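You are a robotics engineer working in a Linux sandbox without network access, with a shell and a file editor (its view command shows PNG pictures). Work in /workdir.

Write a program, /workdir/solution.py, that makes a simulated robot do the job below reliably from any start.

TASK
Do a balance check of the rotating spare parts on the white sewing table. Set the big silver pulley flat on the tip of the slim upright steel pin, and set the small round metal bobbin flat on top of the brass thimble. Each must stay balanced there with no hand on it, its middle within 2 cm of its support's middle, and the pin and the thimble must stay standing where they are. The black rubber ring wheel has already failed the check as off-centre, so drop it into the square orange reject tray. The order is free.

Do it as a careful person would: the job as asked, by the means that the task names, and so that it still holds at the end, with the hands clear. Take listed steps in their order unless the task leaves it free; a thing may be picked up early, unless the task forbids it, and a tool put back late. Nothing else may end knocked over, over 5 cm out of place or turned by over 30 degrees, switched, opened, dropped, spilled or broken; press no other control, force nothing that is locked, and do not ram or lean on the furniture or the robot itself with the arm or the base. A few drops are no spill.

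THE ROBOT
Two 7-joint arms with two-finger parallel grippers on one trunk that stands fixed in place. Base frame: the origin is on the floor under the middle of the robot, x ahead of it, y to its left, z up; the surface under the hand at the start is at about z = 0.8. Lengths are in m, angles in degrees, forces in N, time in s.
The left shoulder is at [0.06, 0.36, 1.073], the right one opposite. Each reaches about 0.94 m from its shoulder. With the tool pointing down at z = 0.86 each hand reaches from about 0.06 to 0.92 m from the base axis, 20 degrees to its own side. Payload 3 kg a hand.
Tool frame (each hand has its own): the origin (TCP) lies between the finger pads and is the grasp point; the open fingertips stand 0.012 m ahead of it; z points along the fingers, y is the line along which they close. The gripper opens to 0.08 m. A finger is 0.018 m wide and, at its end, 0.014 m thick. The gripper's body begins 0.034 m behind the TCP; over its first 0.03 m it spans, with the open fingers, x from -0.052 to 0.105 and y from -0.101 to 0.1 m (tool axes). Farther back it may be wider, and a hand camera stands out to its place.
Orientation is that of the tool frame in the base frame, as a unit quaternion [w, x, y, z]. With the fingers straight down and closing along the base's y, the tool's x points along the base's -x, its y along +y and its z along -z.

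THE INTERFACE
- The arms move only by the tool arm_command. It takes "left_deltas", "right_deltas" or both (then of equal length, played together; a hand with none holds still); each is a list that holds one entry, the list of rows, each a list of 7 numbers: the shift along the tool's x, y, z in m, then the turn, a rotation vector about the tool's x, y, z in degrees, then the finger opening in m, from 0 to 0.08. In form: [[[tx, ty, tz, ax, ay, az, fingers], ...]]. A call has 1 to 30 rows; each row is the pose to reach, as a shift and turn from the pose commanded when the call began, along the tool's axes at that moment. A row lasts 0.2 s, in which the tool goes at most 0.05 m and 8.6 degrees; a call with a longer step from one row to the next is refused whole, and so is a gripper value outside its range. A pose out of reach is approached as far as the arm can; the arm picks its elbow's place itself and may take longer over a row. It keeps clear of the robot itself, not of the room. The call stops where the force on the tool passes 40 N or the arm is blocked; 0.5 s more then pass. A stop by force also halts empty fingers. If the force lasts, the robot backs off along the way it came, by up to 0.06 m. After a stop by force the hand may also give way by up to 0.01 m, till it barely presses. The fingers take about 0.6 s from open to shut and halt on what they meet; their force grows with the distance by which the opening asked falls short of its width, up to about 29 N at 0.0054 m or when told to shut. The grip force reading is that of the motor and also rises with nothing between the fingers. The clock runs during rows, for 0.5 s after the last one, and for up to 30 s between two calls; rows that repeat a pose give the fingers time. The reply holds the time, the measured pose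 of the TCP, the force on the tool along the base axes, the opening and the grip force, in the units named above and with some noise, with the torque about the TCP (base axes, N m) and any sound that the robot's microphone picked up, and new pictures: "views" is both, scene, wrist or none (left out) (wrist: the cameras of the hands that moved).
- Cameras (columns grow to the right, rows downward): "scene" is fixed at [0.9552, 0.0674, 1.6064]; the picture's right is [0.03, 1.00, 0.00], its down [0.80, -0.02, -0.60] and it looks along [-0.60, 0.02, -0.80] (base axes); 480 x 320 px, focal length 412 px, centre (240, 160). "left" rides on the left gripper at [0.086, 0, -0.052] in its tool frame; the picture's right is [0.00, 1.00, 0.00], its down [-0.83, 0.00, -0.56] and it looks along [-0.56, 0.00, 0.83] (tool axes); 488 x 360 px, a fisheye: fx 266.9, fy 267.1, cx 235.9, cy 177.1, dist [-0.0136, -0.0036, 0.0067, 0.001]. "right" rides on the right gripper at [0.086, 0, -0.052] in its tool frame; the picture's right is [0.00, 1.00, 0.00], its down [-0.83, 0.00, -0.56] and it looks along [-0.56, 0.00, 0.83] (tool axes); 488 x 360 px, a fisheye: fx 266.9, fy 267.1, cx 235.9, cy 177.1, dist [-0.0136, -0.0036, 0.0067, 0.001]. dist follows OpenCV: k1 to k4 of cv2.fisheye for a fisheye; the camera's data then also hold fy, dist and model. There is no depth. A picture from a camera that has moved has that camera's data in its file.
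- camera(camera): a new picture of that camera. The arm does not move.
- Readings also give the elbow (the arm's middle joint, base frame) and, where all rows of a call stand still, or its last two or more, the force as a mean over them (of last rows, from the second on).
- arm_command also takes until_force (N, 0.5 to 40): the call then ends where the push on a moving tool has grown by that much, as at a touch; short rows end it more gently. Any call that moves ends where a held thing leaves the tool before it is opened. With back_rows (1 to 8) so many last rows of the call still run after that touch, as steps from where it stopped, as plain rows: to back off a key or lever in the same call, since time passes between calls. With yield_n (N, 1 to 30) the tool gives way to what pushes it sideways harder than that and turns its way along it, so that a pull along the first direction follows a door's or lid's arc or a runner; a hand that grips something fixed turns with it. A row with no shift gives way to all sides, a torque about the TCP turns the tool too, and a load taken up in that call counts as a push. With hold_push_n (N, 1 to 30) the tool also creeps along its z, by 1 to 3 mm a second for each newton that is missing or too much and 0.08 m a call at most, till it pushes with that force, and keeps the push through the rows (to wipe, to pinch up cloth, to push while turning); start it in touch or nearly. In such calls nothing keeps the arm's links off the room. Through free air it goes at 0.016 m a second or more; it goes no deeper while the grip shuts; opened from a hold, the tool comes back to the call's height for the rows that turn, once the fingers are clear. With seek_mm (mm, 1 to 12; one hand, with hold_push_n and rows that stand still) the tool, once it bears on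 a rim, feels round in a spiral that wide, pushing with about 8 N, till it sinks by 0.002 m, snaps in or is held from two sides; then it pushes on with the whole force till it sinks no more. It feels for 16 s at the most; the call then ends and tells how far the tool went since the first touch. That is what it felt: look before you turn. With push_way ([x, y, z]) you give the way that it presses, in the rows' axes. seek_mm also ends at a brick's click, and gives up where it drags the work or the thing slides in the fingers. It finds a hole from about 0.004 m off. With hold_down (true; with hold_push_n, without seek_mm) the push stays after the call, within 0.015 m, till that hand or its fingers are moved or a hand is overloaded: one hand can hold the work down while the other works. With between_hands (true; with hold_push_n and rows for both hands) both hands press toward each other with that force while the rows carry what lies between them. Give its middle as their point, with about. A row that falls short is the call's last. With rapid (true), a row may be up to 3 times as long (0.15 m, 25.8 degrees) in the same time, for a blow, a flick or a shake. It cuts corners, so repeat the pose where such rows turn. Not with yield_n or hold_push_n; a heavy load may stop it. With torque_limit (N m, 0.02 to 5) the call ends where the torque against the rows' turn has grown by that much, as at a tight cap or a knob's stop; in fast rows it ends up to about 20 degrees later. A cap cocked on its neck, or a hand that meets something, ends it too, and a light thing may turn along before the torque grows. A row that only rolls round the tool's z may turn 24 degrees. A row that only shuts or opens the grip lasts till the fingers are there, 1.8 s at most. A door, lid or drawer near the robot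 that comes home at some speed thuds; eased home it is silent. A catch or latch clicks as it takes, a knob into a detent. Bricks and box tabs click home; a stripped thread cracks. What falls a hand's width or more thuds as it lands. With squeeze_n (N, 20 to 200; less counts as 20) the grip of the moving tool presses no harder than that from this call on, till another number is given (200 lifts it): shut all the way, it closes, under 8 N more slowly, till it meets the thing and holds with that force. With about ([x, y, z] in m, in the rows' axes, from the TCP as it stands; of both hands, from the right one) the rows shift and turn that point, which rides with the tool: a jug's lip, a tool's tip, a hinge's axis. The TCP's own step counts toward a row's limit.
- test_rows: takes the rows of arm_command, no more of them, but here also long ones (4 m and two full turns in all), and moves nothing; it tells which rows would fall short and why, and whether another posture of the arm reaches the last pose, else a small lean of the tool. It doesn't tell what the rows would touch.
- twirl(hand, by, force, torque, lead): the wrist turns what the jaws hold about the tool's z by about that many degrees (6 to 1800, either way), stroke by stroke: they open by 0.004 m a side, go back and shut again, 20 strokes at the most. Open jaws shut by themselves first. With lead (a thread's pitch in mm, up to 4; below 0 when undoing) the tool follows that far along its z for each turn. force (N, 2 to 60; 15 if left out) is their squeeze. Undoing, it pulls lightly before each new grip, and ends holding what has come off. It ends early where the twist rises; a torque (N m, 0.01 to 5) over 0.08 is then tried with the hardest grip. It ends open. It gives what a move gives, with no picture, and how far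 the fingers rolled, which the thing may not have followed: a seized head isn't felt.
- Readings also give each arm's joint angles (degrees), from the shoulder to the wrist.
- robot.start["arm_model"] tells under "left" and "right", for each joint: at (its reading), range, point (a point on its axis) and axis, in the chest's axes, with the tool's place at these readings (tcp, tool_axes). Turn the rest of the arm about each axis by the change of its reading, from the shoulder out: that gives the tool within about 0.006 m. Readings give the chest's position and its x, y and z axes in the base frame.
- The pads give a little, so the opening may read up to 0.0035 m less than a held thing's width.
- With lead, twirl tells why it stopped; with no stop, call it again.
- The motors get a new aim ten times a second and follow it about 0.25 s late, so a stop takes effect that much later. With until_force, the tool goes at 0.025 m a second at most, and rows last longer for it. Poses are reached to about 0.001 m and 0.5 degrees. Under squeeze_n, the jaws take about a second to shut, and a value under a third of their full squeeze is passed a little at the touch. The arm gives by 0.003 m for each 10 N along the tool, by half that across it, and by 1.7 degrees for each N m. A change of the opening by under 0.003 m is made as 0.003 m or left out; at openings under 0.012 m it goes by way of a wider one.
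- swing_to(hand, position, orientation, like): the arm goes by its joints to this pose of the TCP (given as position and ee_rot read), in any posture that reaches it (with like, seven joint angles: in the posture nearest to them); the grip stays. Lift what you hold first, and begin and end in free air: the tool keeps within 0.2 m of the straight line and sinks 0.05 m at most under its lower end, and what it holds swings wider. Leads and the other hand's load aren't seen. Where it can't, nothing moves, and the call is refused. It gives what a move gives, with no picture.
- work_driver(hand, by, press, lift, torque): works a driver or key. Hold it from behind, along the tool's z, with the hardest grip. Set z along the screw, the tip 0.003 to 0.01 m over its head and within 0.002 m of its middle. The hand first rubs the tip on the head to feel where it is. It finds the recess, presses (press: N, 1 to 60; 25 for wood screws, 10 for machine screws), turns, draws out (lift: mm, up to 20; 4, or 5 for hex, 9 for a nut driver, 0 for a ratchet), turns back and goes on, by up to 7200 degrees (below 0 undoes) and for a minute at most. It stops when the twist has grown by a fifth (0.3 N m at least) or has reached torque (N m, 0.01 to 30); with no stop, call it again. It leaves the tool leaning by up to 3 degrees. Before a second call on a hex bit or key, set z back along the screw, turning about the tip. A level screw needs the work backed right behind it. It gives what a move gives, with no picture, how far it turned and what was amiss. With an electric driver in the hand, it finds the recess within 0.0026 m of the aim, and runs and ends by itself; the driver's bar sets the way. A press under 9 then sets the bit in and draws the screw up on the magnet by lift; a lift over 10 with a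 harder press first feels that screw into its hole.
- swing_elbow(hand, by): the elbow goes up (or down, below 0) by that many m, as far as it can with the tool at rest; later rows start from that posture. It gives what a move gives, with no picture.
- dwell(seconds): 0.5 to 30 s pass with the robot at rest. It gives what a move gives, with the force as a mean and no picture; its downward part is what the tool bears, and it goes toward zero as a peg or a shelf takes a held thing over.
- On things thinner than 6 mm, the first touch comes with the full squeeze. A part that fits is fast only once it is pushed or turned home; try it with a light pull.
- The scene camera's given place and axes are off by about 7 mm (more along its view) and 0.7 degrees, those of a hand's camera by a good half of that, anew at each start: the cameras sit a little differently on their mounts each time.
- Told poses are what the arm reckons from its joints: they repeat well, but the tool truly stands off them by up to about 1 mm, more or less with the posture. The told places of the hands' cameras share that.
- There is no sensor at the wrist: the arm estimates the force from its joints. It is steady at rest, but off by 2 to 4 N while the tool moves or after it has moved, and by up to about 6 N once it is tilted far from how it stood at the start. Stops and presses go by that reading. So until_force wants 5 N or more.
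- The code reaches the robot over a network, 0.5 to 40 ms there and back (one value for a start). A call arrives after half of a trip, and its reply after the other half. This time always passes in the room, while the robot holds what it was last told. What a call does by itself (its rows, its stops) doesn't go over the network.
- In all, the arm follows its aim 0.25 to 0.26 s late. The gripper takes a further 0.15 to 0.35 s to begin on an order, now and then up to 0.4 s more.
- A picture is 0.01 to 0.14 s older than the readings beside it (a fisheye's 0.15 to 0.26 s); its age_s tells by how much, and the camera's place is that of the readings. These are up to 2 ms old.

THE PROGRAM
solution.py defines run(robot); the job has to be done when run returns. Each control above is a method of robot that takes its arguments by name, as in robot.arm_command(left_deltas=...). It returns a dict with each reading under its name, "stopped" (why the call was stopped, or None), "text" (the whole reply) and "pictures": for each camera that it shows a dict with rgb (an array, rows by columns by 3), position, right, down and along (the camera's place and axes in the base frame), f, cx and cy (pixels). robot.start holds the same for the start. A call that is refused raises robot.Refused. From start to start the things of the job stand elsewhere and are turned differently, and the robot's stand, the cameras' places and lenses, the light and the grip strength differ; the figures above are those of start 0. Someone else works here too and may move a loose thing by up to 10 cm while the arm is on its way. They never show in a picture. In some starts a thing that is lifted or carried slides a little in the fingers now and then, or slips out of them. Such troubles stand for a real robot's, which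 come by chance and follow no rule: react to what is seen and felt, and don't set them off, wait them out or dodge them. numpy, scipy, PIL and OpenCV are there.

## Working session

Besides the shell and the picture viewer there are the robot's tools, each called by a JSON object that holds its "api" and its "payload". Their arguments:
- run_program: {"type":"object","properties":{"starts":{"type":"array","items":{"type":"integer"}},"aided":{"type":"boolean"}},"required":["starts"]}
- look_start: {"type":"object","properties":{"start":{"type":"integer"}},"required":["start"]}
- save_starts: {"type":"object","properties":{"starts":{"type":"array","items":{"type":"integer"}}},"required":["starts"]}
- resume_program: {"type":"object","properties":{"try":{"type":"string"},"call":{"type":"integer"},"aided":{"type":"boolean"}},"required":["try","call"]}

Start 0 reads:
clock: 0.0
left_position: [0.5614, 0.3153, 1.0798]
left_ee_rot: [0.0, 0.0, 1.0, 0.0]
left_contact_force: [0.0, 0.0, 0.0]
left_wrist_torque: [0.0, 0.0, 0.0]
left_opening: 0.0799
left_grip_force: 0.0
left_joint angles: [1.4, -7.8, 3.5, 126.3, 0.5, 61.5, 4.7]
left_elbow: [0.098, 0.354, 1.3971]
right_position: [0.5663, -0.1653, 1.0502]
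right_ee_rot: [0.0, 0.0, 1.0, 0.0]
right_contact_force: [0.0, 0.0, 0.0]
right_wrist_torque: [0.0, 0.0, 0.0]
right_opening: 0.0799
right_grip_force: 0.0
right_joint angles: [16.9, 0.4, 4.2, 121.3, 0.0, 58.3, 21.1]
right_elbow: [0.1391, -0.33, 1.388]
chest position: [-0.0, 0.0002, 1.073]
chest axes: [[1.0, -0.0002, 0.0], [0.0002, 1.0, 0.0], [0.0, 0.0, 1.0]]
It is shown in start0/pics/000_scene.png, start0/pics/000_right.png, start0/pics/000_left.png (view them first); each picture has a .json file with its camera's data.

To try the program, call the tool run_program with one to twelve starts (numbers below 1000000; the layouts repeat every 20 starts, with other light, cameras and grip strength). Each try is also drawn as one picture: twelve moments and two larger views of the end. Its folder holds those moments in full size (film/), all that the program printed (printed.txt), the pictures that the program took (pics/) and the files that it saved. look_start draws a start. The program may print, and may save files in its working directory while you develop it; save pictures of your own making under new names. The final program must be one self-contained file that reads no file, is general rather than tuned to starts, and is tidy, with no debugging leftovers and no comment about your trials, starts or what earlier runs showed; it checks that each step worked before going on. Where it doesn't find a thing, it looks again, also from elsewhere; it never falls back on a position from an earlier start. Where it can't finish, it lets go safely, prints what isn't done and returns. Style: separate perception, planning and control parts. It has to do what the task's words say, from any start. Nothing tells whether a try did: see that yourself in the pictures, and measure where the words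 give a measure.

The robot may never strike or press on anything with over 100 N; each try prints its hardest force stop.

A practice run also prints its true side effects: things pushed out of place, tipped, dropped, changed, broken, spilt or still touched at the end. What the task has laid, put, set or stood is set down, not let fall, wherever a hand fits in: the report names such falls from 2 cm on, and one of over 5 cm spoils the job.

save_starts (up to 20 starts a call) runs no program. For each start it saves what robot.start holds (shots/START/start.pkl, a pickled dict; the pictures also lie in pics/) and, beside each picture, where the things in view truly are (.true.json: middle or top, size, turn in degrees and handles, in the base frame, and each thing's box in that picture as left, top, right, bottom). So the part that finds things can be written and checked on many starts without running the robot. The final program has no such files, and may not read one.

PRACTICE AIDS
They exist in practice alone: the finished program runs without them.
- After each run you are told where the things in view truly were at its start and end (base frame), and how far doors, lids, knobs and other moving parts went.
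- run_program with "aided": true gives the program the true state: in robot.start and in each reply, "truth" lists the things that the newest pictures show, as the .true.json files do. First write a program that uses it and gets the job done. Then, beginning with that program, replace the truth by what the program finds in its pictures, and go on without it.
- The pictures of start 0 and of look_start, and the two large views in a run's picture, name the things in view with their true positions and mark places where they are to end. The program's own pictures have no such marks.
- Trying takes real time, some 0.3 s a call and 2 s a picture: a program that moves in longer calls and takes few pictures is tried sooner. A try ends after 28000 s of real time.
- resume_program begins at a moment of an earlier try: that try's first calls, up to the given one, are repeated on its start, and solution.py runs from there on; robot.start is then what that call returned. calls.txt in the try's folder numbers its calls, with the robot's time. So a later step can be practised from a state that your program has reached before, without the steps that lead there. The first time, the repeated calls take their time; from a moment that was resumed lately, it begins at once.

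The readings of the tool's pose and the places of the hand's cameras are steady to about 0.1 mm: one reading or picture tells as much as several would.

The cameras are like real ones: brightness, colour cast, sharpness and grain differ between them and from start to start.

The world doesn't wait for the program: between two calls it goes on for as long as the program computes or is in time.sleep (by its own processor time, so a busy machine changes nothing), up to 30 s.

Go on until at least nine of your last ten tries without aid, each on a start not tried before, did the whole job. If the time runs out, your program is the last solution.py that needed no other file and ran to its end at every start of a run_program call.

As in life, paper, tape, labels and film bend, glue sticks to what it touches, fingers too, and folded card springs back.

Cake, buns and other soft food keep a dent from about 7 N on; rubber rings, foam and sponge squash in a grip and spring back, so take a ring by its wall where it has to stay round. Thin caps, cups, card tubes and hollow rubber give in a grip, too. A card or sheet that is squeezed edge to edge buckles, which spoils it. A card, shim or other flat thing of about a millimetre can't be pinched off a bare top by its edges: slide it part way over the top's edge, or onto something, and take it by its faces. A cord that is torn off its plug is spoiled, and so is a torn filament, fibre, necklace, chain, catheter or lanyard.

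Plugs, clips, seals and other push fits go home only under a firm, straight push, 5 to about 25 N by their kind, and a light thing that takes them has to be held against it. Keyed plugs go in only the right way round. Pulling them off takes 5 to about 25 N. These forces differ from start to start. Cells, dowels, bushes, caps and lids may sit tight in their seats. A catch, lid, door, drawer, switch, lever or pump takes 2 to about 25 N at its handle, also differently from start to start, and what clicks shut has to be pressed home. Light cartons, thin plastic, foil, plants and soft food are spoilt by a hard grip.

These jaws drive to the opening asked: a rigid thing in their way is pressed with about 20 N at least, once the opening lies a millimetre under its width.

```bash
cd /workdir; ls -laR . | head -50; cat start0/pics/*.json; nproc; python3 -c "import cv2, scipy, numpy; print(cv2.__version__, scipy.__version__, numpy.__version__)"
```

```text
.:
total 16
drwxr-xr-x  4 agent agent 4096 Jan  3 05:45 .
drwxr-xr-x 22 root  root  4096 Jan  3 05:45 ..
drwxr-xr-x  2 agent agent 4096 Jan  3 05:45 pics
drwxr-xr-x  3 agent agent 4096 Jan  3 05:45 start0

./pics:
total 8
drwxr-xr-x 2 agent agent 4096 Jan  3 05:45 .
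drwxr-xr-x 4 agent agent 4096 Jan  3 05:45 ..

./start0:
total 12
drwxr-xr-x 3 agent agent 4096 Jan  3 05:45 .
drwxr-xr-x 4 agent agent 4096 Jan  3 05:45 ..
drwxr-xr-x 2 agent agent 4096 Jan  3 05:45 pics

./start0/pics:
total 716
drwxr-xr-x 2 agent agent   4096 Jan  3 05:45 .
drwxr-xr-x 3 agent agent   4096 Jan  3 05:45 ..
-rw-r--r-- 1 agent agent    269 Jan  1  1970 000_left.json
-rw-r--r-- 1 agent agent 257015 Jan  1  1970 000_left.png
-rw-r--r-- 1 agent agent    273 Jan  1  1970 000_right.json
-rw-r--r-- 1 agent agent 219603 Jan  1  1970 000_right.png
-rw-r--r-- 1 agent agent    195 Jan  1  1970 000_scene.json
-rw-r--r-- 1 agent agent 229715 Jan  1  1970 000_scene.png
{"position": [0.4767, 0.3146, 1.1318], "right": [-0.0, 1.0, -0.0005], "down": [0.8269, 0.0003, 0.5624], "along": [0.5624, -0.0004, -0.8269], "f": 266.9, "cx": 235.9, "cy": 177.1, "fy": 267.1, "dist": [-0.0136, -0.0036, 0.0067, 0.001], "model": "fisheye", "age_s": 0.18}{"position": [0.4788, -0.1672, 1.1027], "right": [0.0003, 1.0, -0.0009], "down": [0.8267, 0.0002, 0.5626], "along": [0.5626, -0.0009, -0.8268], "f": 266.9, "cx": 235.9, "cy": 177.1, "fy": 267.1, "dist": [-0.0136, -0.0036, 0.0067, 0.001], "model": "fisheye", "age_s": 0.243}{"position": [0.9552, 0.0674, 1.6064], "right": [0.0255, 0.9997, 0.0], "down": [0.8017, -0.0204, -0.5973], "along": [-0.5971, 0.0152, -0.802], "f": 412.1, "cx": 240.0, "cy": 160.0, "age_s": 0.02}2
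4.12.0 1.16.1 2.3.5
```

View /workdir/start0/pics/000_scene.png

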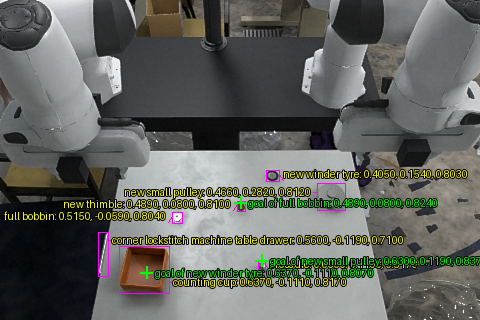

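View /workdir/start0/pics/000_right.png

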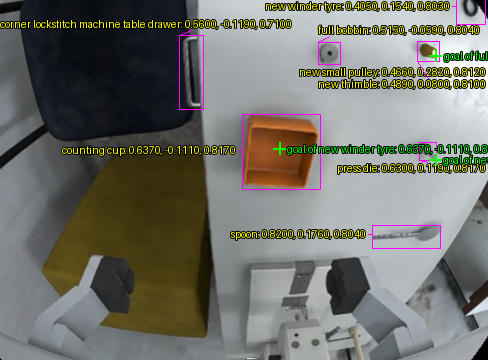

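View /workdir/start0/pics/000_left.png

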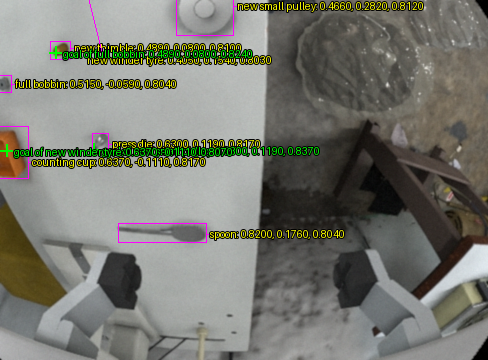

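{"api": "save_starts", "payload": {"starts": [0,1,2,3,4,5,6,7,8,9,10,11,12,13,14,15,16,17,18,19]}}

```text
shots/0: start.pkl, pics/000_scene.true.json, pics/000_right.true.json, pics/000_left.true.json
shots/1: start.pkl, pics/000_scene.true.json, pics/000_right.true.json, pics/000_left.true.json
shots/2: start.pkl, pics/000_scene.true.json, pics/000_right.true.json, pics/000_left.true.json
shots/3: start.pkl, pics/000_scene.true.json, pics/000_right.true.json, pics/000_left.true.json
shots/4: start.pkl, pics/000_scene.true.json, pics/000_right.true.json, pics/000_left.true.json
shots/5: start.pkl, pics/000_scene.true.json, pics/000_right.true.json, pics/000_left.true.json
shots/6: start.pkl, pics/000_scene.true.json, pics/000_right.true.json, pics/000_left.true.json
shots/7: start.pkl, pics/000_scene.true.json, pics/000_right.true.json, pics/000_left.true.json
shots/8: start.pkl, pics/000_scene.true.json, pics/000_right.true.json, pics/000_left.true.json
shots/9: start.pkl, pics/000_scene.true.json, pics/000_right.true.json, pics/000_left.true.json
shots/10: start.pkl, pics/000_scene.true.json, pics/000_right.true.json, pics/000_left.true.json
shots/11: start.pkl, pics/000_scene.true.json, pics/000_right.true.json, pics/000_left.true.json
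shots/12: start.pkl, pics/000_scene.true.json, pics/000_right.true.json, pics/000_left.true.json
shots/13: start.pkl, pics/000_scene.true.json, pics/000_right.true.json, pics/000_left.true.json
shots/14: start.pkl, pics/000_scene.true.json, pics/000_right.true.json, pics/000_left.true.json
shots/15: start.pkl, pics/000_scene.true.json, pics/000_right.true.json, pics/000_left.true.json
shots/16: start.pkl, pics/000_scene.true.json, pics/000_right.true.json, pics/000_left.true.json
shots/17: start.pkl, pics/000_scene.true.json, pics/000_right.true.json, pics/000_left.true.json
shots/18: start.pkl, pics/000_scene.true.json, pics/000_right.true.json, pics/000_left.true.json
shots/19: start.pkl, pics/000_scene.true.json, pics/000_right.true.json, pics/000_left.true.json
```

```bash
cd /workdir; ls -R shots/0; cat shots/0/pics/000_scene.true.json; echo; cat shots/0/pics/000_right.true.json; python3 -c "
import pickle
d=pickle.load(open('shots/0/start.pkl','rb'))
for k,v in d.items():
    if k=='pictures':
        for c,p in v.items(): print(c,{a:(b.shape if a=='rgb' else b) for a,b in p.items()})
    else: print(repr(k),repr(v))
"
```

```text
shots/0:
pics
start.pkl

shots/0/pics:
000_left.json
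000_left.png
000_left.true.json
000_right.json
000_right.png
000_right.true.json
000_scene.json
000_scene.png
000_scene.true.json
{"time_s": 0.0, "things": [{"name": "new small pulley", "centre": [0.466, 0.282, 0.812], "size": [0.06, 0.06, 0.024], "yaw": -153.0, "tilt": 0, "foot_top_z": [0.8, 0.824], "box": [317, 183, 345, 210]}, {"name": "press die", "centre": [0.63, 0.119, 0.817], "size": [0.014, 0.014, 0.034], "yaw": -2.0, "tilt": 0, "foot_top_z": [0.8, 0.834], "box": [258, 260, 265, 272]}, {"name": "full bobbin", "centre": [0.515, -0.059, 0.804], "size": [0.021, 0.021, 0.009], "yaw": 86.0, "tilt": 0, "foot_top_z": [0.8, 0.809], "box": [172, 212, 182, 223]}, {"name": "new thimble", "centre": [0.489, 0.08, 0.81], "size": [0.018, 0.018, 0.021], "yaw": -72.0, "tilt": 0, "foot_top_z": [0.8, 0.821], "box": [237, 201, 245, 211]}, {"name": "new winder tyre", "centre": [0.405, 0.154, 0.803], "size": [0.035, 0.035, 0.008], "yaw": -27.0, "tilt": 0, "foot_top_z": [0.799, 0.807], "box": [266, 170, 279, 181]}, {"name": "counting cup", "centre": [0.637, -0.111, 0.817], "size": [0.08, 0.08, 0.035], "yaw": -94.0, "tilt": 0, "foot_top_z": [0.8, 0.835], "box": [119, 246, 169, 293]}, {"name": "corner lockstitch machine table drawer", "centre": [0.56, -0.119, 0.71], "handles": [[0.56, -0.231, 0.722]], "moves": "slides", "axis": [0.0, -1.0, 0.0], "now": 0.0, "shut_open": [0.0, 0.172], "box": [98, 232, 108, 276]}, {"name": "spoon", "centre": [0.82, 0.176, 0.804], "size": [0.172, 0.04, 0.009], "yaw": -90.0, "tilt": 0, "foot_top_z": [0.8, 0.809]}]}
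{"time_s": 0.0, "things": [{"name": "new small pulley", "centre": [0.466, 0.282, 0.812], "size": [0.06, 0.06, 0.024], "yaw": -153.0, "tilt": 0, "foot_top_z": [0.8, 0.824], "box": [489, 35, 529, 93]}, {"name": "press die", "centre": [0.63, 0.119, 0.817], "size": [0.014, 0.014, 0.034], "yaw": -2.0, "tilt": 0, "foot_top_z": [0.8, 0.834], "box": [419, 142, 436, 160]}, {"name": "full bobbin", "centre": [0.515, -0.059, 0.804], "size": [0.021, 0.021, 0.009], "yaw": 86.0, "tilt": 0, "foot_top_z": [0.8, 0.809], "box": [318, 42, 340, 64]}, {"name": "new thimble", "centre": [0.489, 0.08, 0.81], "size": [0.018, 0.018, 0.021], "yaw": -72.0, "tilt": 0, "foot_top_z": [0.8, 0.821], "box": [417, 41, 439, 61]}, {"name": "new winder tyre", "centre": [0.405, 0.154, 0.803], "size": [0.035, 0.035, 0.008], "yaw": -27.0, "tilt": 0, "foot_top_z": [0.799, 0.807], "box": [456, -13, 485, 24]}, {"name": "counting cup", "centre": [0.637, -0.111, 0.817], "size": [0.08, 0.08, 0.035], "yaw": -94.0, "tilt": 0, "foot_top_z": [0.8, 0.835], "box": [242, 114, 320, 189]}, {"name": "corner lockstitch machine table drawer", "centre": [0.56, -0.119, 0.71], "handles": [[0.56, -0.231, 0.722]], "moves": "slides", "axis": [0.0, -1.0, 0.0], "now": 0.0, "shut_open": [0.0, 0.172], "box": [179, 35, 203, 109]}, {"name": "spoon", "centre": [0.82, 0.176, 0.804], "size": [0.172, 0.04, 0.009], "yaw": -90.0, "tilt": 0, "foot_top_z": [0.8, 0.809], "box": [372, 225, 440, 248]}]}'stopped' None
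'text' 'clock: 0.0\nleft_position: [0.5614, 0.3153, 1.0798]\nleft_ee_rot: [0.0, 0.0, 1.0, 0.0]\nleft_contact_force: [0.0, 0.0, 0.0]\nleft_wrist_torque: [0.0, 0.0, 0.0]\nleft_opening: 0.0799\nleft_grip_force: 0.0\nleft_joint angles: [1.4, -7.8, 3.5, 126.3, 0.5, 61.5, 4.7]\nleft_elbow: [0.098, 0.354, 1.3971]\nright_position: [0.5663, -0.1653, 1.0502]\nright_ee_rot: [0.0, 0.0, 1.0, 0.0]\nright_contact_force: [0.0, 0.0, 0.0]\nright_wrist_torque: [0.0, 0.0, 0.0]\nright_opening: 0.0799\nright_grip_force: 0.0\nright_joint angles: [16.9, 0.4, 4.2, 121.3, 0.0, 58.3, 21.1]\nright_elbow: [0.1391, -0.33, 1.388]\nchest position: [-0.0, 0.0002, 1.073]\nchest axes: [[1.0, -0.0002, 0.0], [0.0002, 1.0, 0.0], [0.0, 0.0, 1.0]]'
'clock' 0.0
'left_position' [0.5614, 0.3153, 1.0798]
'left_ee_rot' [0.0, 0.0, 1.0, 0.0]
'left_contact_force' [0.0, 0.0, 0.0]
'left_wrist_torque' [0.0, 0.0, 0.0]
'left_opening' 0.0799
'left_grip_force' 0.0
'left_joint angles' [1.4, -7.8, 3.5, 126.3, 0.5, 61.5, 4.7]
'left_elbow' [0.098, 0.354, 1.3971]
'right_position' [0.5663, -0.1653, 1.0502]
'right_ee_rot' [0.0, 0.0, 1.0, 0.0]
'right_contact_force' [0.0, 0.0, 0.0]
'right_wrist_torque' [0.0, 0.0, 0.0]
'right_opening' 0.0799
'right_grip_force' 0.0
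'right_joint angles' [16.9, 0.4, 4.2, 121.3, 0.0, 58.3, 21.1]
'right_elbow' [0.1391, -0.33, 1.388]
'chest position' [-0.0, 0.0002, 1.073]
'chest axes' [[1.0, -0.0002, 0.0], [0.0002, 1.0, 0.0], [0.0, 0.0, 1.0]]
scene {'position': array([0.9552, 0.0674, 1.6064]), 'right': array([0.0255, 0.9997, 0.    ]), 'down': array([ 0.8017, -0.0204, -0.5973]), 'along': array([-0.5971,  0.0152, -0.802 ]), 'f': 412.1, 'cx': 240.0, 'cy': 160.0, 'age_s': 0.02, 'rgb': (320, 480, 3)}
right {'position': array([ 0.4788, -0.1672,  1.1027]), 'right': array([ 3.e-04,  1.e+00, -9.e-04]), 'down': array([8.267e-01, 2.000e-04, 5.626e-01]), 'along': array([ 0.5626, -0.0009, -0.8268]), 'f': 266.9, 'cx': 235.9, 'cy': 177.1, 'fy': 267.1, 'dist': array([-0.0136, -0.0036,  0.0067,  0.001 ]), 'model': 'fisheye', 'age_s': 0.243, 'rgb': (360, 488, 3)}
left {'position': array([0.4767, 0.3146, 1.1318]), 'right': array([-0.e+00,  1.e+00, -5.e-04]), 'down': array([8.269e-01, 3.000e-04, 5.624e-01]), 'along': array([ 5.624e-01, -4.000e-04, -8.269e-01]), 'f': 266.9, 'cx': 235.9, 'cy': 177.1, 'fy': 267.1, 'dist': array([-0.0136, -0.0036,  0.0067,  0.001 ]), 'model': 'fisheye', 'age_s': 0.18, 'rgb': (360, 488, 3)}
'arm_model' {'left': {'at': [1.44, -7.83, 3.52, 126.29, 0.53, 61.55, 4.68], 'range': [[-164.0, 164.0], [-99.0, 99.0], [-164.0, 164.0], [6.0, 174.0], [-164.0, 164.0], [-33.0, 179.0], [-209.0, 119.0]], 'point': [[0.06, 0.36, 0.0], [0.06, 0.36, 0.0], [0.0169, 0.3611, 0.3131], [0.0984, 0.354, 0.3243], [0.4739, 0.3226, 0.2137], [0.4739, 0.3226, 0.2137], [0.5616, 0.3154, 0.1067]], 'axis': [[0.0, 0.0, -1.0], [0.0251, 0.9997, 0.0], [0.1363, -0.0034, -0.9907], [0.0858, 0.9963, 0.0084], [-0.8761, 0.0715, 0.4767], [0.0814, 0.9967, 0.0002], [0.0003, -0.0002, 1.0]], 'slides': [False, False, False, False, False, False, False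], 'tcp': [0.5616, 0.3154, 0.0067], 'tool_axes': [[-1.0, -0.0002, 0.0003], [-0.0002, 1.0, 0.0002], [-0.0003, 0.0002, -1.0]]}, 'right': {'at': [16.89, 0.35, 4.15, 121.32, -0.04, 58.32, 21.08], 'range': [[-164.0, 164.0], [-99.0, 99.0], [-164.0, 164.0], [6.0, 174.0], [-164.0, 164.0], [-33.0, 179.0], [-209.0, 119.0]], 'point': [[0.06, -0.36, 0.0], [0.06, -0.36, 0.0], [0.0619, -0.3594, 0.316], [0.1389, -0.3298, 0.3155], [0.4843, -0.1968, 0.1841], [0.4843, -0.1968, 0.1841], [0.5664, -0.1652, 0.0771]], 'axis': [[0.0, 0.0, 1.0], [-0.2905, 0.9569, 0.0], [0.0059, 0.0018, 1.0], [-0.3591, 0.9333, 0.0004], [0.7942, 0.3058, -0.5251], [-0.3594, 0.9332, -0.0001], [0.0001, -0.0001, -1.0]], 'slides': [False, False, False, False, False, False, False], 'tcp': [0.5664, -0.1652, -0.0229], 'tool_axes': [[-1.0, 0.0003, -0.0001], [0.0003, 1.0, -0.0001], [0.0001, -0.0001, -1.0]]}}
```

```bash
cd /workdir; mkdir -p dev; python3 -c "
import cv2,numpy as np
for cam in ['scene','left','right']:
  for h in range(2):
    ims=[]
    for s in range(h*10,h*10+10):
        im=cv2.imread(f'shots/{s}/pics/000_{cam}.png'); cv2.putText(im,str(s),(5,20),0,0.7,(0,255,255),2); ims.append(im)
    ims+= [ims[0]*0]*2
    cv2.imwrite(f'dev/m_{cam}{h}.png',np.vstack([np.hstack(ims[i:i+3]) for i in range(0,12,3)]))
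"
```

```text
(no output)
```

View /workdir/dev/m_scene0.png

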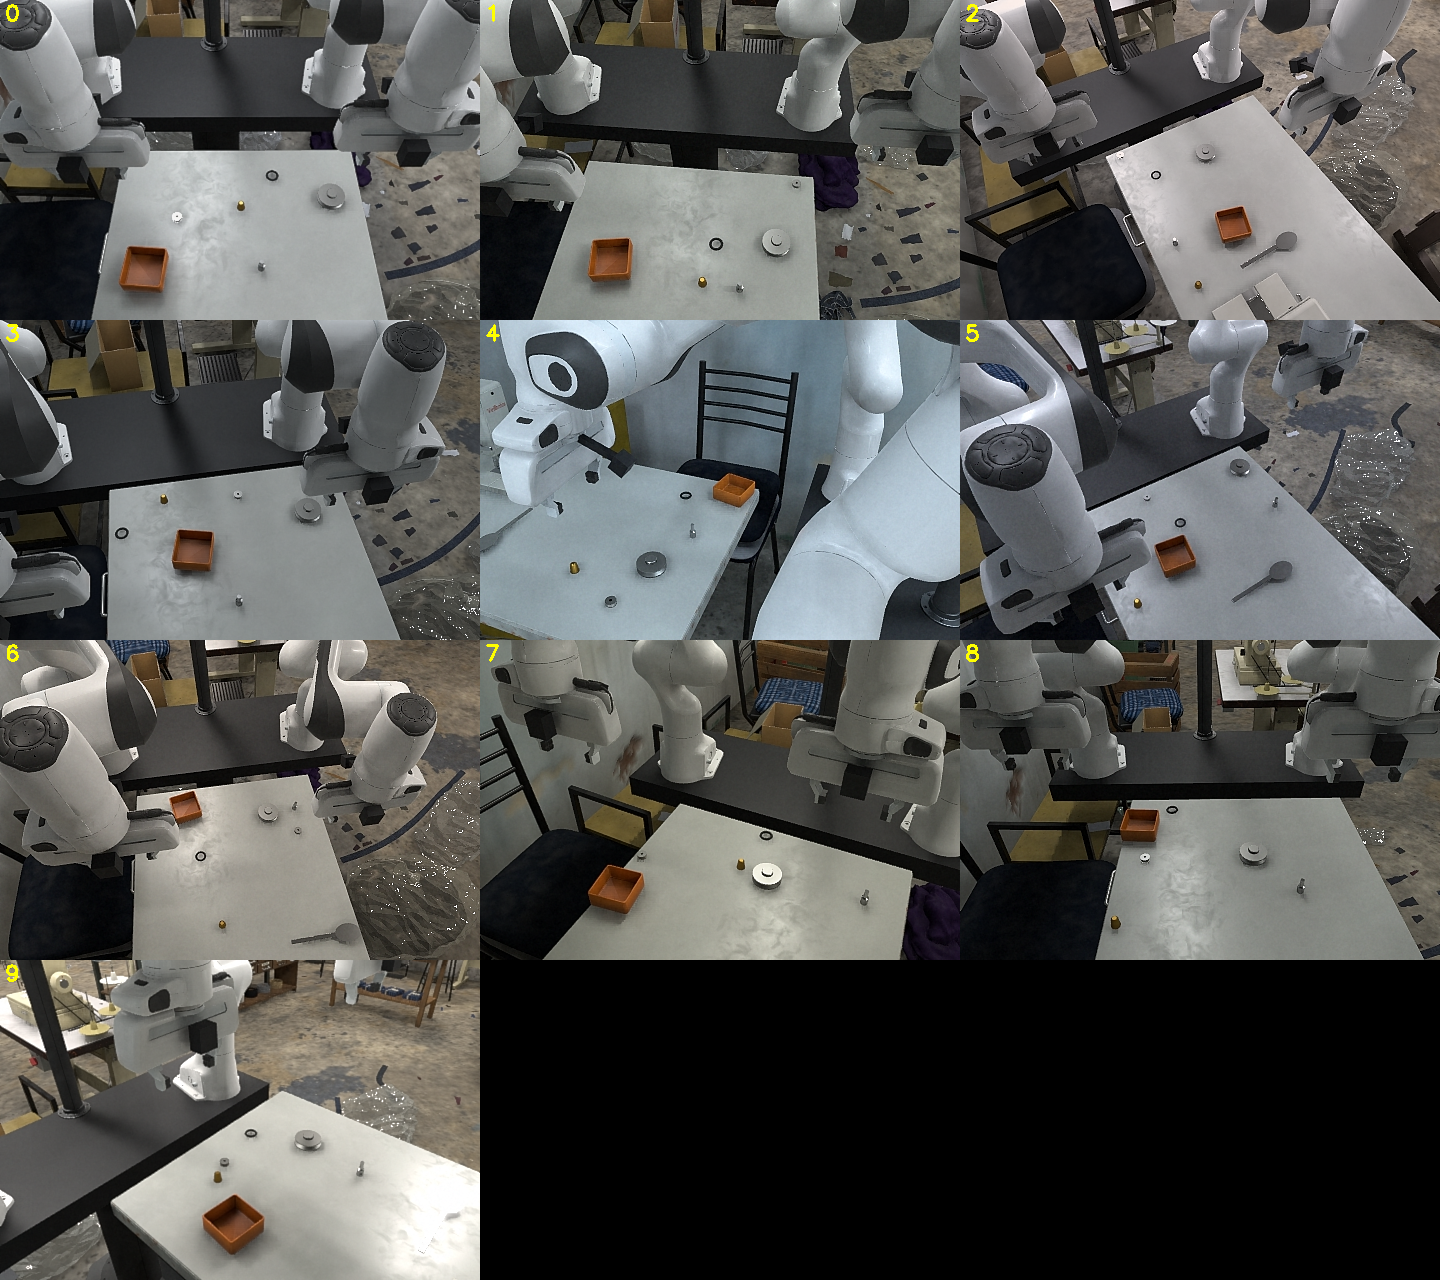

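View /workdir/dev/m_scene1.png

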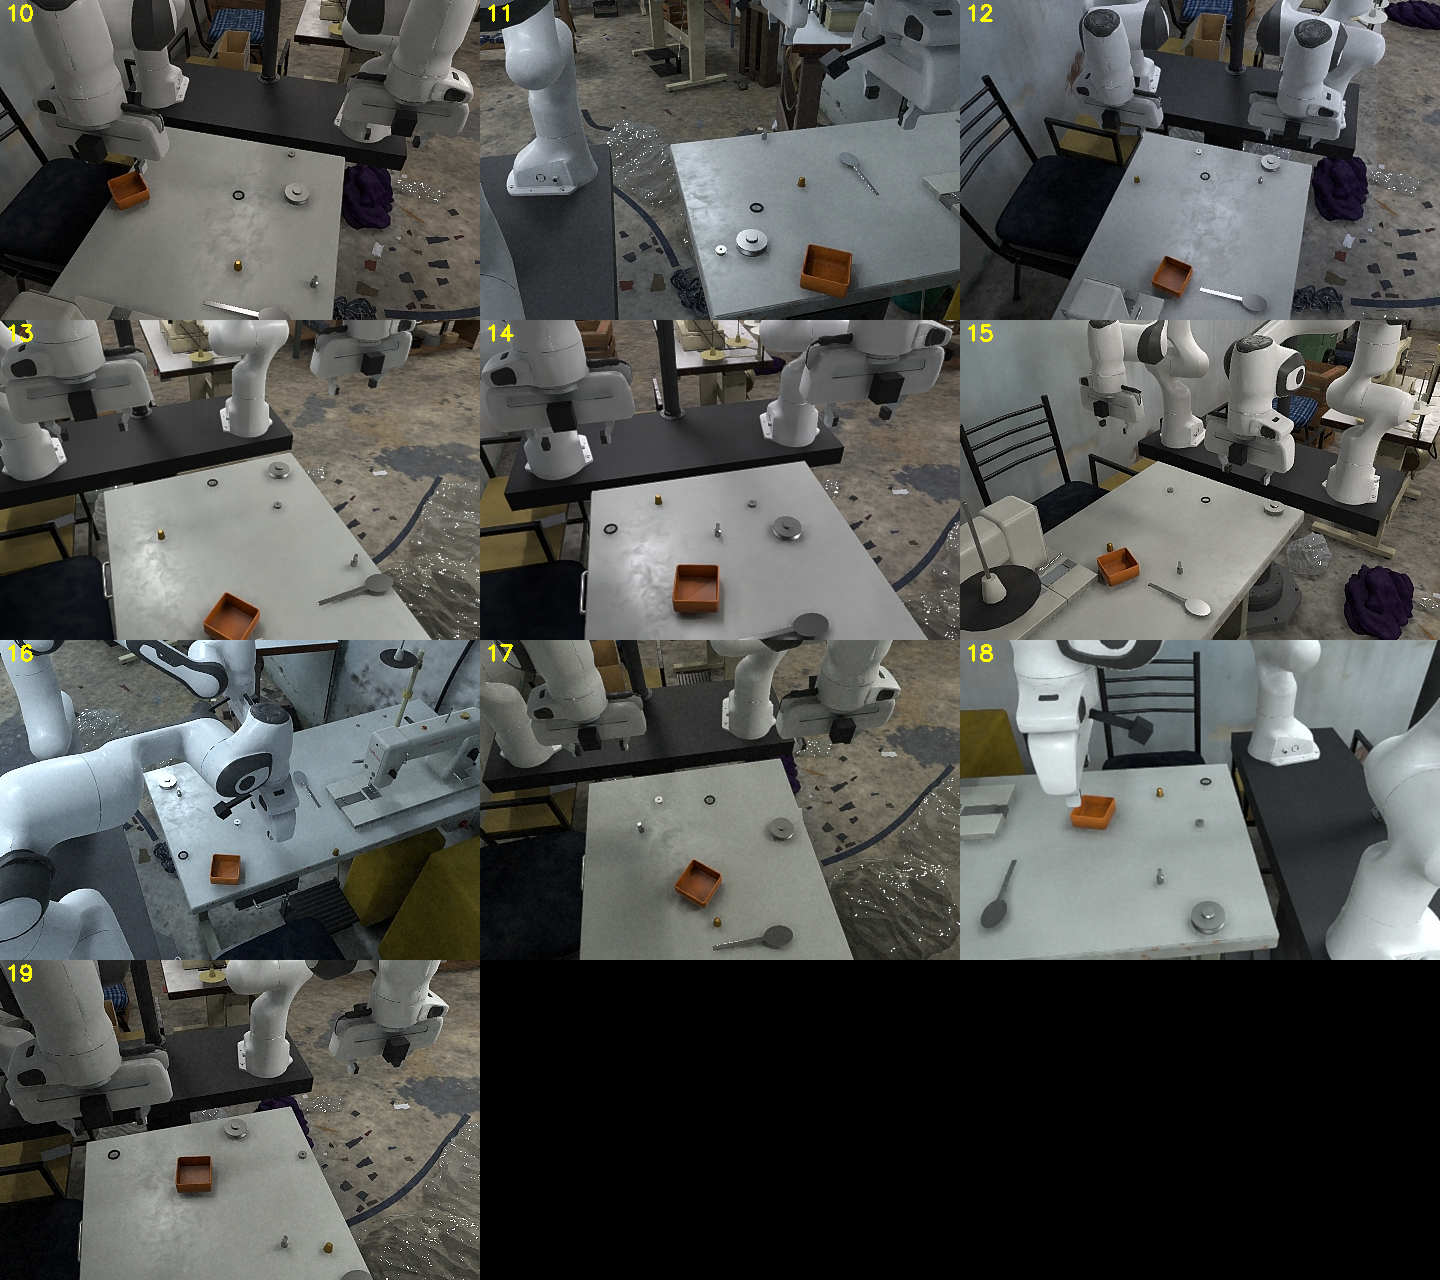

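```bash
cd /workdir; python3 -c "
import json,pickle
for s in range(20):
    T={}
    for c in ['scene','left','right']:
        for t in json.load(open(f'shots/{s}/pics/000_{c}.true.json'))['things']: T[t['name']]=t
    d=pickle.load(open(f'shots/{s}/start.pkl','rb'))
    print(s,d['left_position'],d['right_position'],d['pictures']['scene']['position'],d['chest position'])
    print('   ',' | '.join(n.split()[-1]+' '+' '.join('%d'%round(1000*v) for v in t['centre'])+' /'+' '.join('%d'%round(1000*v) for v in t.get('size',[])[1:]) for n,t in T.items()))
"
```

```text
0 [0.5614, 0.3153, 1.0798] [0.5663, -0.1653, 1.0502] [0.9552 0.0674 1.6064] [-0.0, 0.0002, 1.073]
    pulley 466 282 812 /60 24 | die 630 119 817 /14 34 | bobbin 515 -59 804 /21 9 | thimble 489 80 810 /18 21 | tyre 405 154 803 /35 8 | cup 637 -111 817 /80 35 | drawer 560 -119 710 / | spoon 820 176 804 /40 9
1 [0.509, 0.4364, 1.132] [0.6265, -0.129, 1.1114] [0.9139 0.1842 1.6288] [0.0001, -0.0001, 1.0729]
    pulley 513 266 812 /60 24 | die 619 195 817 /14 34 | bobbin 354 312 804 /21 9 | thimble 613 119 810 /18 21 | tyre 525 138 803 /35 8 | cup 587 -74 817 /80 35 | drawer 560 -119 710 / | knob 1006 -88 950 / | lifter 979 25 913 / | plate 930 -35 817 /
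2 [0.6715, 0.1898, 1.1506] [0.4378, -0.2915, 1.0936] [ 0.9325 -0.2122  1.6316] [-0.0, -0.0, 1.073]
    pulley 422 76 812 /60 24 | die 635 -134 817 /14 34 | bobbin 300 -160 804 /21 9 | thimble 756 -132 810 /18 21 | tyre 418 -92 803 /35 8 | cup 668 22 817 /80 35 | spoon 770 70 804 /40 9 | lifter 929 25 913 / | drawer 510 -119 710 / | knob 956 -88 950 /
3 [0.53, 0.3063, 1.0835] [0.6637, -0.1909, 1.1207] [0.9101 0.0397 1.655 ] [0.0001, -0.0001, 1.0731]
    pulley 370 303 812 /60 24 | die 562 108 817 /14 34 | bobbin 297 151 804 /21 9 | thimble 283 -24 810 /18 21 | tyre 358 -123 803 /35 8 | cup 436 31 817 /80 35 | spoon 720 217 804 /40 9 | lifter 879 75 913 / | plate 830 15 817 / | foot 900 30 857 /
4 [0.4505, 0.264, 1.0507] [0.6386, -0.1629, 1.0558] [0.0635 0.6801 1.4043] [-0.0, -0.0001, 1.0731]
    pulley 404 148 812 /60 24 | die 364 31 817 /14 34 | bobbin 430 257 804 /21 9 | thimble 544 210 810 /18 21 | tyre 442 -106 803 /35 8 | cup 329 -151 817 /80 35 | knob 956 -88 950 / | plate 880 -35 817 / | drawer 510 -119 710 / | lifter 929 25 913 / | bar 950 -35 879 / | foot 950 -20 857 / | spoon 770 158 804 /40 9
5 [0.4728, 0.2796, 1.1396] [0.6295, -0.2826, 1.0896] [ 0.9048 -0.261   1.5781] [0.0002, -0.0001, 1.0729]
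    pulley 315 240 812 /60 24 | die 483 239 817 /14 34 | bobbin 272 -50 804 /21 9 | thimble 541 -204 810 /18 21 | tyre 396 -13 803 /35 8 | cup 485 -77 817 /80 35 | knob 906 -138 950 / | plate 830 -85 817 / | lifter 879 -25 913 / | foot 900 -70 857 / | spoon 646 66 804 /40 9 | drawer 460 -169 710 /
6 [0.5795, 0.2806, 1.051] [0.6511, -0.1732, 1.1489] [ 0.891  -0.0171  1.6508] [0.0002, -0.0001, 1.073]
    pulley 407 143 812 /60 24 | die 400 227 817 /14 34 | bobbin 478 218 804 /21 9 | thimble 705 -32 810 /18 21 | tyre 514 -70 803 /35 8 | cup 355 -100 817 /80 35 | spoon 770 214 804 /40 9 | knob 956 -138 950 / | lifter 929 -25 913 / | bar 950 -85 879 / | plate 880 -85 817 / | foot 950 -70 857 /
7 [0.4943, 0.1702, 1.0857] [0.5779, -0.2734, 1.1107] [1.0247 0.2023 1.4632] [0.0001, 0.0001, 1.073]
    pulley 427 33 812 /60 24 | die 407 225 817 /14 34 | bobbin 480 -234 804 /21 9 | thimble 419 -28 810 /18 21 | tyre 305 -13 803 /35 8 | cup 591 -218 817 /80 35 | spoon 770 24 804 /40 9 | drawer 510 -169 710 / | knob 956 -138 950 /
8 [0.6606, 0.2276, 1.0878] [0.575, -0.3038, 1.064] [ 1.1375 -0.022   1.3943] [0.0001, 0.0, 1.073]
    pulley 543 94 812 /60 24 | die 643 176 817 /14 34 | bobbin 550 -143 804 /21 9 | thimble 716 -179 810 /18 21 | tyre 376 -93 803 /35 8 | cup 453 -163 817 /80 35 | spoon 820 153 804 /40 9 | drawer 560 -119 710 /
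9 [0.4934, 0.3472, 1.1312] [0.4085, -0.0385, 1.0847] [ 0.8078 -0.3662  1.3602] [0.0, -0.0002, 1.0731]
    pulley 463 249 812 /60 24 | die 603 232 817 /14 34 | bobbin 369 71 804 /21 9 | thimble 393 26 810 /18 21 | tyre 343 189 803 /35 8 | cup 503 -46 817 /80 35 | drawer 510 -69 710 / | spoon 770 212 804 /40 9
10 [0.4807, 0.3515, 1.0514] [0.6834, -0.1126, 1.0665] [1.0398 0.2053 1.4904] [-0.0001, -0.0, 1.0731]
    pulley 453 193 812 /60 24 | die 680 261 817 /14 34 | bobbin 309 158 804 /21 9 | thimble 680 102 810 /18 21 | tyre 489 53 803 /35 8 | cup 553 -211 817 /80 35 | knob 956 -138 950 / | lifter 929 -25 913 / | plate 880 -85 817 / | foot 950 -70 857 / | spoon 770 143 804 /40 9
11 [0.582, 0.266, 1.1094] [0.5881, -0.1608, 1.1355] [ 0.2399 -0.6454  1.4093] [-0.0001, 0.0001, 1.0732]
    pulley 432 -60 812 /60 24 | die 579 323 817 /14 34 | bobbin 370 -65 804 /21 9 | thimble 600 104 810 /18 21 | tyre 474 45 803 /35 8 | cup 538 -165 817 /80 35 | spoon 751 116 804 /40 9 | drawer 560 -119 710 /
12 [0.5503, 0.2665, 1.1198] [0.6212, -0.1202, 1.1221] [1.2928 0.261  1.851 ] [-0.0001, 0.0002, 1.0732]
    pulley 362 226 812 /60 24 | die 440 208 817 /14 34 | bobbin 373 -5 804 /21 9 | thimble 534 -155 810 /18 21 | tyre 463 41 803 /35 8 | cup 813 50 817 /80 35 | spoon 820 210 804 /40 9 | drawer 560 -119 710 / | knob 1006 -88 950 / | lifter 979 25 913 / | plate 930 -35 817 /
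13 [0.5548, 0.4125, 1.1247] [0.5897, -0.1036, 1.1477] [ 1.1737 -0.0444  1.4847] [0.0001, 0.0001, 1.0728]
    pulley 406 328 812 /60 24 | die 758 356 817 /14 34 | bobbin 534 270 804 /21 9 | thimble 541 -31 810 /18 21 | tyre 392 136 803 /35 8 | cup 808 59 817 /80 35 | spoon 820 323 804 /40 9 | drawer 560 -69 710 /
14 [0.5756, 0.2197, 1.112] [0.4808, -0.217, 1.0713] [ 1.0339 -0.1152  1.3989] [-0.0001, -0.0, 1.0731]
    pulley 510 162 812 /60 24 | die 489 14 817 /14 34 | bobbin 414 113 804 /21 9 | thimble 356 -98 810 /18 21 | tyre 420 -208 803 /35 8 | cup 621 -55 817 /80 35 | spoon 730 66 804 /40 9 | drawer 510 -169 710 /
15 [0.6417, 0.2582, 1.0719] [0.5906, -0.1818, 1.0527] [1.3894 0.6387 1.5573] [-0.0001, 0.0001, 1.073]
    pulley 376 226 812 /60 24 | die 746 149 817 /14 34 | bobbin 464 -94 804 /21 9 | thimble 779 -54 810 /18 21 | tyre 445 28 803 /35 8 | cup 828 22 817 /80 35 | spoon 820 197 804 /40 9 | drawer 560 -169 710 / | plate 930 -85 817 / | knob 1006 -138 950 / | lifter 979 -25 913 /
16 [0.5781, 0.2029, 1.0464] [0.4586, -0.2334, 1.137] [ 0.1738 -0.7801  1.8913] [-0.0, 0.0001, 1.0729]
    pulley 345 271 812 /60 24 | die 366 203 817 /14 34 | bobbin 499 23 804 /21 9 | thimble 726 -192 810 /18 21 | tyre 306 -31 803 /35 8 | cup 401 -132 817 /80 35 | spoon 770 70 804 /40 9 | lifter 929 25 913 / | drawer 510 -119 710 / | plate 880 -35 817 /
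17 [0.5003, 0.3879, 1.0951] [0.4079, -0.0486, 1.0593] [0.9495 0.1064 1.5914] [0.0, 0.0, 1.073]
    pulley 518 338 812 /60 24 | die 458 -13 817 /14 34 | bobbin 373 38 804 /21 9 | thimble 720 139 810 /18 21 | tyre 394 173 803 /35 8 | cup 630 111 817 /80 35 | drawer 510 -69 710 / | spoon 770 207 804 /40 9
18 [0.5253, 0.2693, 1.0905] [0.5613, -0.1673, 1.1231] [0.406  0.7691 1.4166] [0.0, 0.0001, 1.073]
    pulley 344 311 812 /60 24 | die 425 213 817 /14 34 | bobbin 331 50 804 /21 9 | thimble 417 -72 810 /18 21 | tyre 297 -116 803 /35 8 | cup 569 1 817 /80 35 | spoon 720 209 804 /40 9 | knob 906 -88 950 / | drawer 460 -119 710 / | plate 830 -35 817 /
19 [0.5251, 0.4334, 1.084] [0.6102, -0.0633, 1.1332] [1.0359 0.0394 1.5444] [0.0, 0.0001, 1.0729]
    pulley 382 181 812 /60 24 | die 714 207 817 /14 34 | bobbin 503 323 804 /21 9 | thimble 744 291 810 /18 21 | tyre 389 -133 803 /35 8 | cup 506 53 817 /80 35 | spoon 820 263 804 /40 9 | drawer 560 -119 710 / | knob 1006 -88 950 / | lifter 979 25 913 /
```

```bash
cd /workdir; cat > dev/common.py <<'EOF'
import numpy as np, pickle
from scipy.spatial.transform import Rotation as Rot, Slerp
def quatR(q): return Rot.from_quat([q[1],q[2],q[3],q[0]]).as_matrix()
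DOWN=np.diag([-1.,1,-1])
def orient(yaw=0,pitch=0):
    return Rot.from_euler('z',yaw,degrees=True).as_matrix()@DOWN@Rot.from_euler('y',pitch,degrees=True).as_matrix()
class Arm:
    def __init__(s,robot,side):
        s.r=robot; s.side=side; s.last=robot.start
        s.p=np.array(robot.start[side+'_position']); s.R=quatR(robot.start[side+'_ee_rot']); s.g=0.08
    def move(s,p=None,R=None,g=None,step=0.04,hold=0,**kw):
        p=s.p if p is None else np.array(p,float); R=s.R if R is None else R; g=s.g if g is None else g
        while True:
            d=s.R.T@(p-s.p); rv=Rot.from_matrix(s.R.T@R).as_rotvec(degrees=True)
            n=max(1,int(np.ceil(max(np.linalg.norm(d)/step,np.linalg.norm(rv)/8))))
            m=min(n,30-hold)
            rows=[[*(d*k/n),*(rv*k/n),g] for k in range(1,m+1)]
            if m==n: rows+=[rows[-1]]*hold
            rows=[[float(v) for v in r] for r in rows]
            s.last=s.r.arm_command(**{s.side+'_deltas':[rows]},**(kw if m==n else {}))
            s.p=s.p+s.R@(d*m/n); s.R=s.R@Rot.from_rotvec(rv*m/n,degrees=True).as_matrix(); s.g=g
            pm=np.array(s.last[s.side+'_position']); Rm=quatR(s.last[s.side+'_ee_rot'])
            print(s.side,'cmd',s.p.round(4),'err',((pm-s.p)*1000).round(1),Rot.from_matrix(s.R.T@Rm).as_rotvec(degrees=True).round(2),s.last['stopped'],s.last[s.side+'_contact_force'],s.last[s.side+'_opening'],s.last[s.side+'_grip_force'],s.last['clock'])
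            if s.last['stopped'] or np.linalg.norm(pm-s.p)>0.005:
                print(s.last['text']); s.p=pm; s.R=Rm; break
            if m==n: break
        return s.last
EOF
cat dev/common.py > solution.py; cat >> solution.py <<'EOF'
def run(robot):
    T={t['name']:t for t in robot.start['truth']}
    print(robot.start['truth'])
    a=Arm(robot,'left'); b=Arm(robot,'right')
    b.move([0.45,-0.45,1.15])
    out=[]
    for n in ['new small pulley','press die','new thimble','full bobbin','new winder tyre','counting cup']:
        c=np.array(T[n]['centre']); top=T[n]['foot_top_z'][1]
        for yaw,pitch,off in [(0,0,(0,0,0.02)),(0,0,(-0.03,0,0.015)),(-70,0,(0,0,0.02)),(0,34,None)]:
            R=orient(yaw,pitch)
            if off is None:
                cam=np.array([c[0],c[1],top+0.13]); p=cam-R@np.array([0.086,0,-0.052])
            else: p=np.array([c[0],c[1],top])+off
            if yaw==0 and off==(0,0,0.02): a.move([p[0],p[1],0.92],R)
            r=a.move(p,R,hold=2,views='wrist')
            out.append((n,r))
    print(r['text'])
    pickle.dump(out,open('views.pkl','wb'))
EOF
```

```text
(no output)
```

{"api": "run_program", "payload": {"starts": [0], "aided": true}}

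```text
start 0: the program ran to its end; ended at 62 s after 31 calls; force stops 0; side effects: none; picture: runs/002_start0/film.png
truly, at the start (base frame, m): new small pulley middle [0.466, 0.282, 0.812], turned -153.0 degrees; press die middle [0.63, 0.119, 0.817], turned -2.0 degrees; full bobbin middle [0.515, -0.059, 0.804], turned 86.0 degrees; new thimble middle [0.489, 0.08, 0.81], turned -72.0 degrees; new winder tyre middle [0.405, 0.154, 0.803], turned -27.0 degrees; counting cup middle [0.637, -0.111, 0.817], turned -94.0 degrees; corner lockstitch machine table drawer middle [0.56, -0.119, 0.71], slid to 0.0 (shut 0.0, open 0.172); spoon middle [0.82, 0.176, 0.804], turned -90.0 degrees
truly, at the end (base frame, m): new small pulley middle [0.424, 0.312, 0.812], turned -157.0 degrees; press die middle [0.63, 0.119, 0.817], turned -2.0 degrees; full bobbin middle [0.515, -0.059, 0.804], turned 86.0 degrees; new thimble middle [0.489, 0.08, 0.81], turned -72.0 degrees; new winder tyre middle [0.405, 0.154, 0.803], turned -27.0 degrees; counting cup middle [0.637, -0.111, 0.817], turned -94.0 degrees; corner lockstitch machine table drawer middle [0.56, -0.119, 0.71], slid to 0.0 (shut 0.0, open 0.172); corner lockstitch machine slide plate middle [0.93, -0.035, 0.817], slid to 0.0 (shut 0.0, open 0.045); corner lockstitch machine foot lifter middle [0.979, 0.025, 0.913], turned to 70.0 degrees (shut 0.0, open 70.0); spoon middle [0.82, 0.176, 0.804], turned -90.0 degrees
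truly, parts that move: corner lockstitch machine table drawer slides from 0 (shut) to 172 (open) mm: 0 at the start, 0 to 0 on the way, 0 at the end; corner lockstitch machine slide plate slides from 0 (shut) to 45 (open) mm: 0 at the start, 0 to 0 on the way, 0 at the end; corner lockstitch machine foot lifter turns from 0 (shut) to 70 (open) degrees: 70 at the start, 70 to 70 on the way, 70 at the end; corner lockstitch machine presser foot slides from 0 (shut) to 12 (open) mm: 12 at the start, 12 to 12 on the way, 12 at the end; corner lockstitch machine tension knob turns from 0 (shut) to 180 (open) degrees: 90 at the start, 90 to 90 on the way, 90 at the end
cmd [0.4472 0.154  0.8458] err [-0.1  0.7 -0.3] [ 0.11 -0.03  0.03] None [-0.2, 0.2, -1.0] 0.0799 0.0 53.4
left cmd [ 0.637 -0.111  0.92 ] err [ 0.5 -0.2 -0.3] [-0.34 -0.   -0.34] None [-0.2, 0.6, -1.2] 0.0799 0.1 55.7
left cmd [ 0.637 -0.111  0.855] err [ 0.5 -0.1 -0.4] [-0.11 -0.11 -0.34] None [-0.5, 0.3, -1.6] 0.0799 0.1 57.0
left cmd [ 0.607 -0.111  0.85 ] err [0.5 0.6 0.1] [-0.11 -0.11 -0.23] None [-0.1, -0.1, 1.1] 0.0799 0.1 58.2
left cmd [ 0.637 -0.111  0.855] err [ 0.7  0.5 -0.5] [-0.    0.    0.05] None [-0.8, -0.3, -0.4] 0.0799 0.0 60.9
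left cmd [ 0.6792 -0.111   0.8738] err [-26.3   0.9 -11.8] [-12.46 -18.05  41.16] None [-0.1, 0.5, -0.7] 0.0799 0.0 62.5
clock: 62.5
left_position: [0.6529, -0.1101, 0.862]
left_ee_rot: [-0.122, 0.365, 0.923, -0.001]
left_contact_force: [-0.1, 0.5, -0.7]
left_wrist_torque: [-0.02, -0.05, 0.04]
left_opening: 0.0799
left_grip_force: 0.0
left_joint angles: [32.7, 74.3, 16.3, 28.3, -11.4, 91.7, -3.0]
left_elbow: [0.3219, 0.1651, 1.0821]
left hand out of reach, approached as far as the arm can: row 5 (row 5: the arm is stretched; short by 0.006 m and 8.0 degrees)
right_position: [0.4498, -0.4499, 1.1497]
right_ee_rot: [0.0, 0.0, 1.0, 0.0]
right_contact_force: [0.5, 1.2, -0.2]
right_wrist_torque: [-0.01, 0.1, -0.12]
right_opening: 0.0799
right_grip_force: 0.0
right_joint angles: [2.7, -29.5, -13.1, 135.5, -6.7, 73.5, -6.9]
right_elbow: [-0.0251, -0.383, 1.3879]
left joints allow a turn about the tool's z of: [210.0, -120.0]
chest position: [-0.0, 0.0002, 1.073]
chest axes: [[1.0, 0.0, 0.0], [0.0, 1.0, 0.0], [0.0, 0.0, 1.0]]
clock: 62.5
left_position: [0.6529, -0.1101, 0.862]
left_ee_rot: [-0.122, 0.365, 0.923, -0.001]
left_contact_force: [-0.1, 0.5, -0.7]
left_wrist_torque: [-0.02, -0.05, 0.04]
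left_opening: 0.0799
left_grip_force: 0.0
left_joint angles: [32.7, 74.3, 16.3, 28.3, -11.4, 91.7, -3.0]
left_elbow: [0.3219, 0.1651, 1.0821]
left hand out of reach, approached as far as the arm can: row 5 (row 5: the arm is stretched; short by 0.006 m and 8.0 degrees)
right_position: [0.4498, -0.4499, 1.1497]
right_ee_rot: [0.0, 0.0, 1.0, 0.0]
right_contact_force: [0.5, 1.2, -0.2]
right_wrist_torque: [-0.01, 0.1, -0.12]
right_opening: 0.0799
right_grip_force: 0.0
right_joint angles: [2.7, -29.5, -13.1, 135.5, -6.7, 73.5, -6.9]
right_elbow: [-0.0251, -0.383, 1.3879]
left joints allow a turn about the tool's z of: [210.0, -120.0]
chest position: [-0.0, 0.0002, 1.073]
chest axes: [[1.0, 0.0, 0.0], [0.0, 1.0, 0.0], [0.0, 0.0, 1.0]]
```

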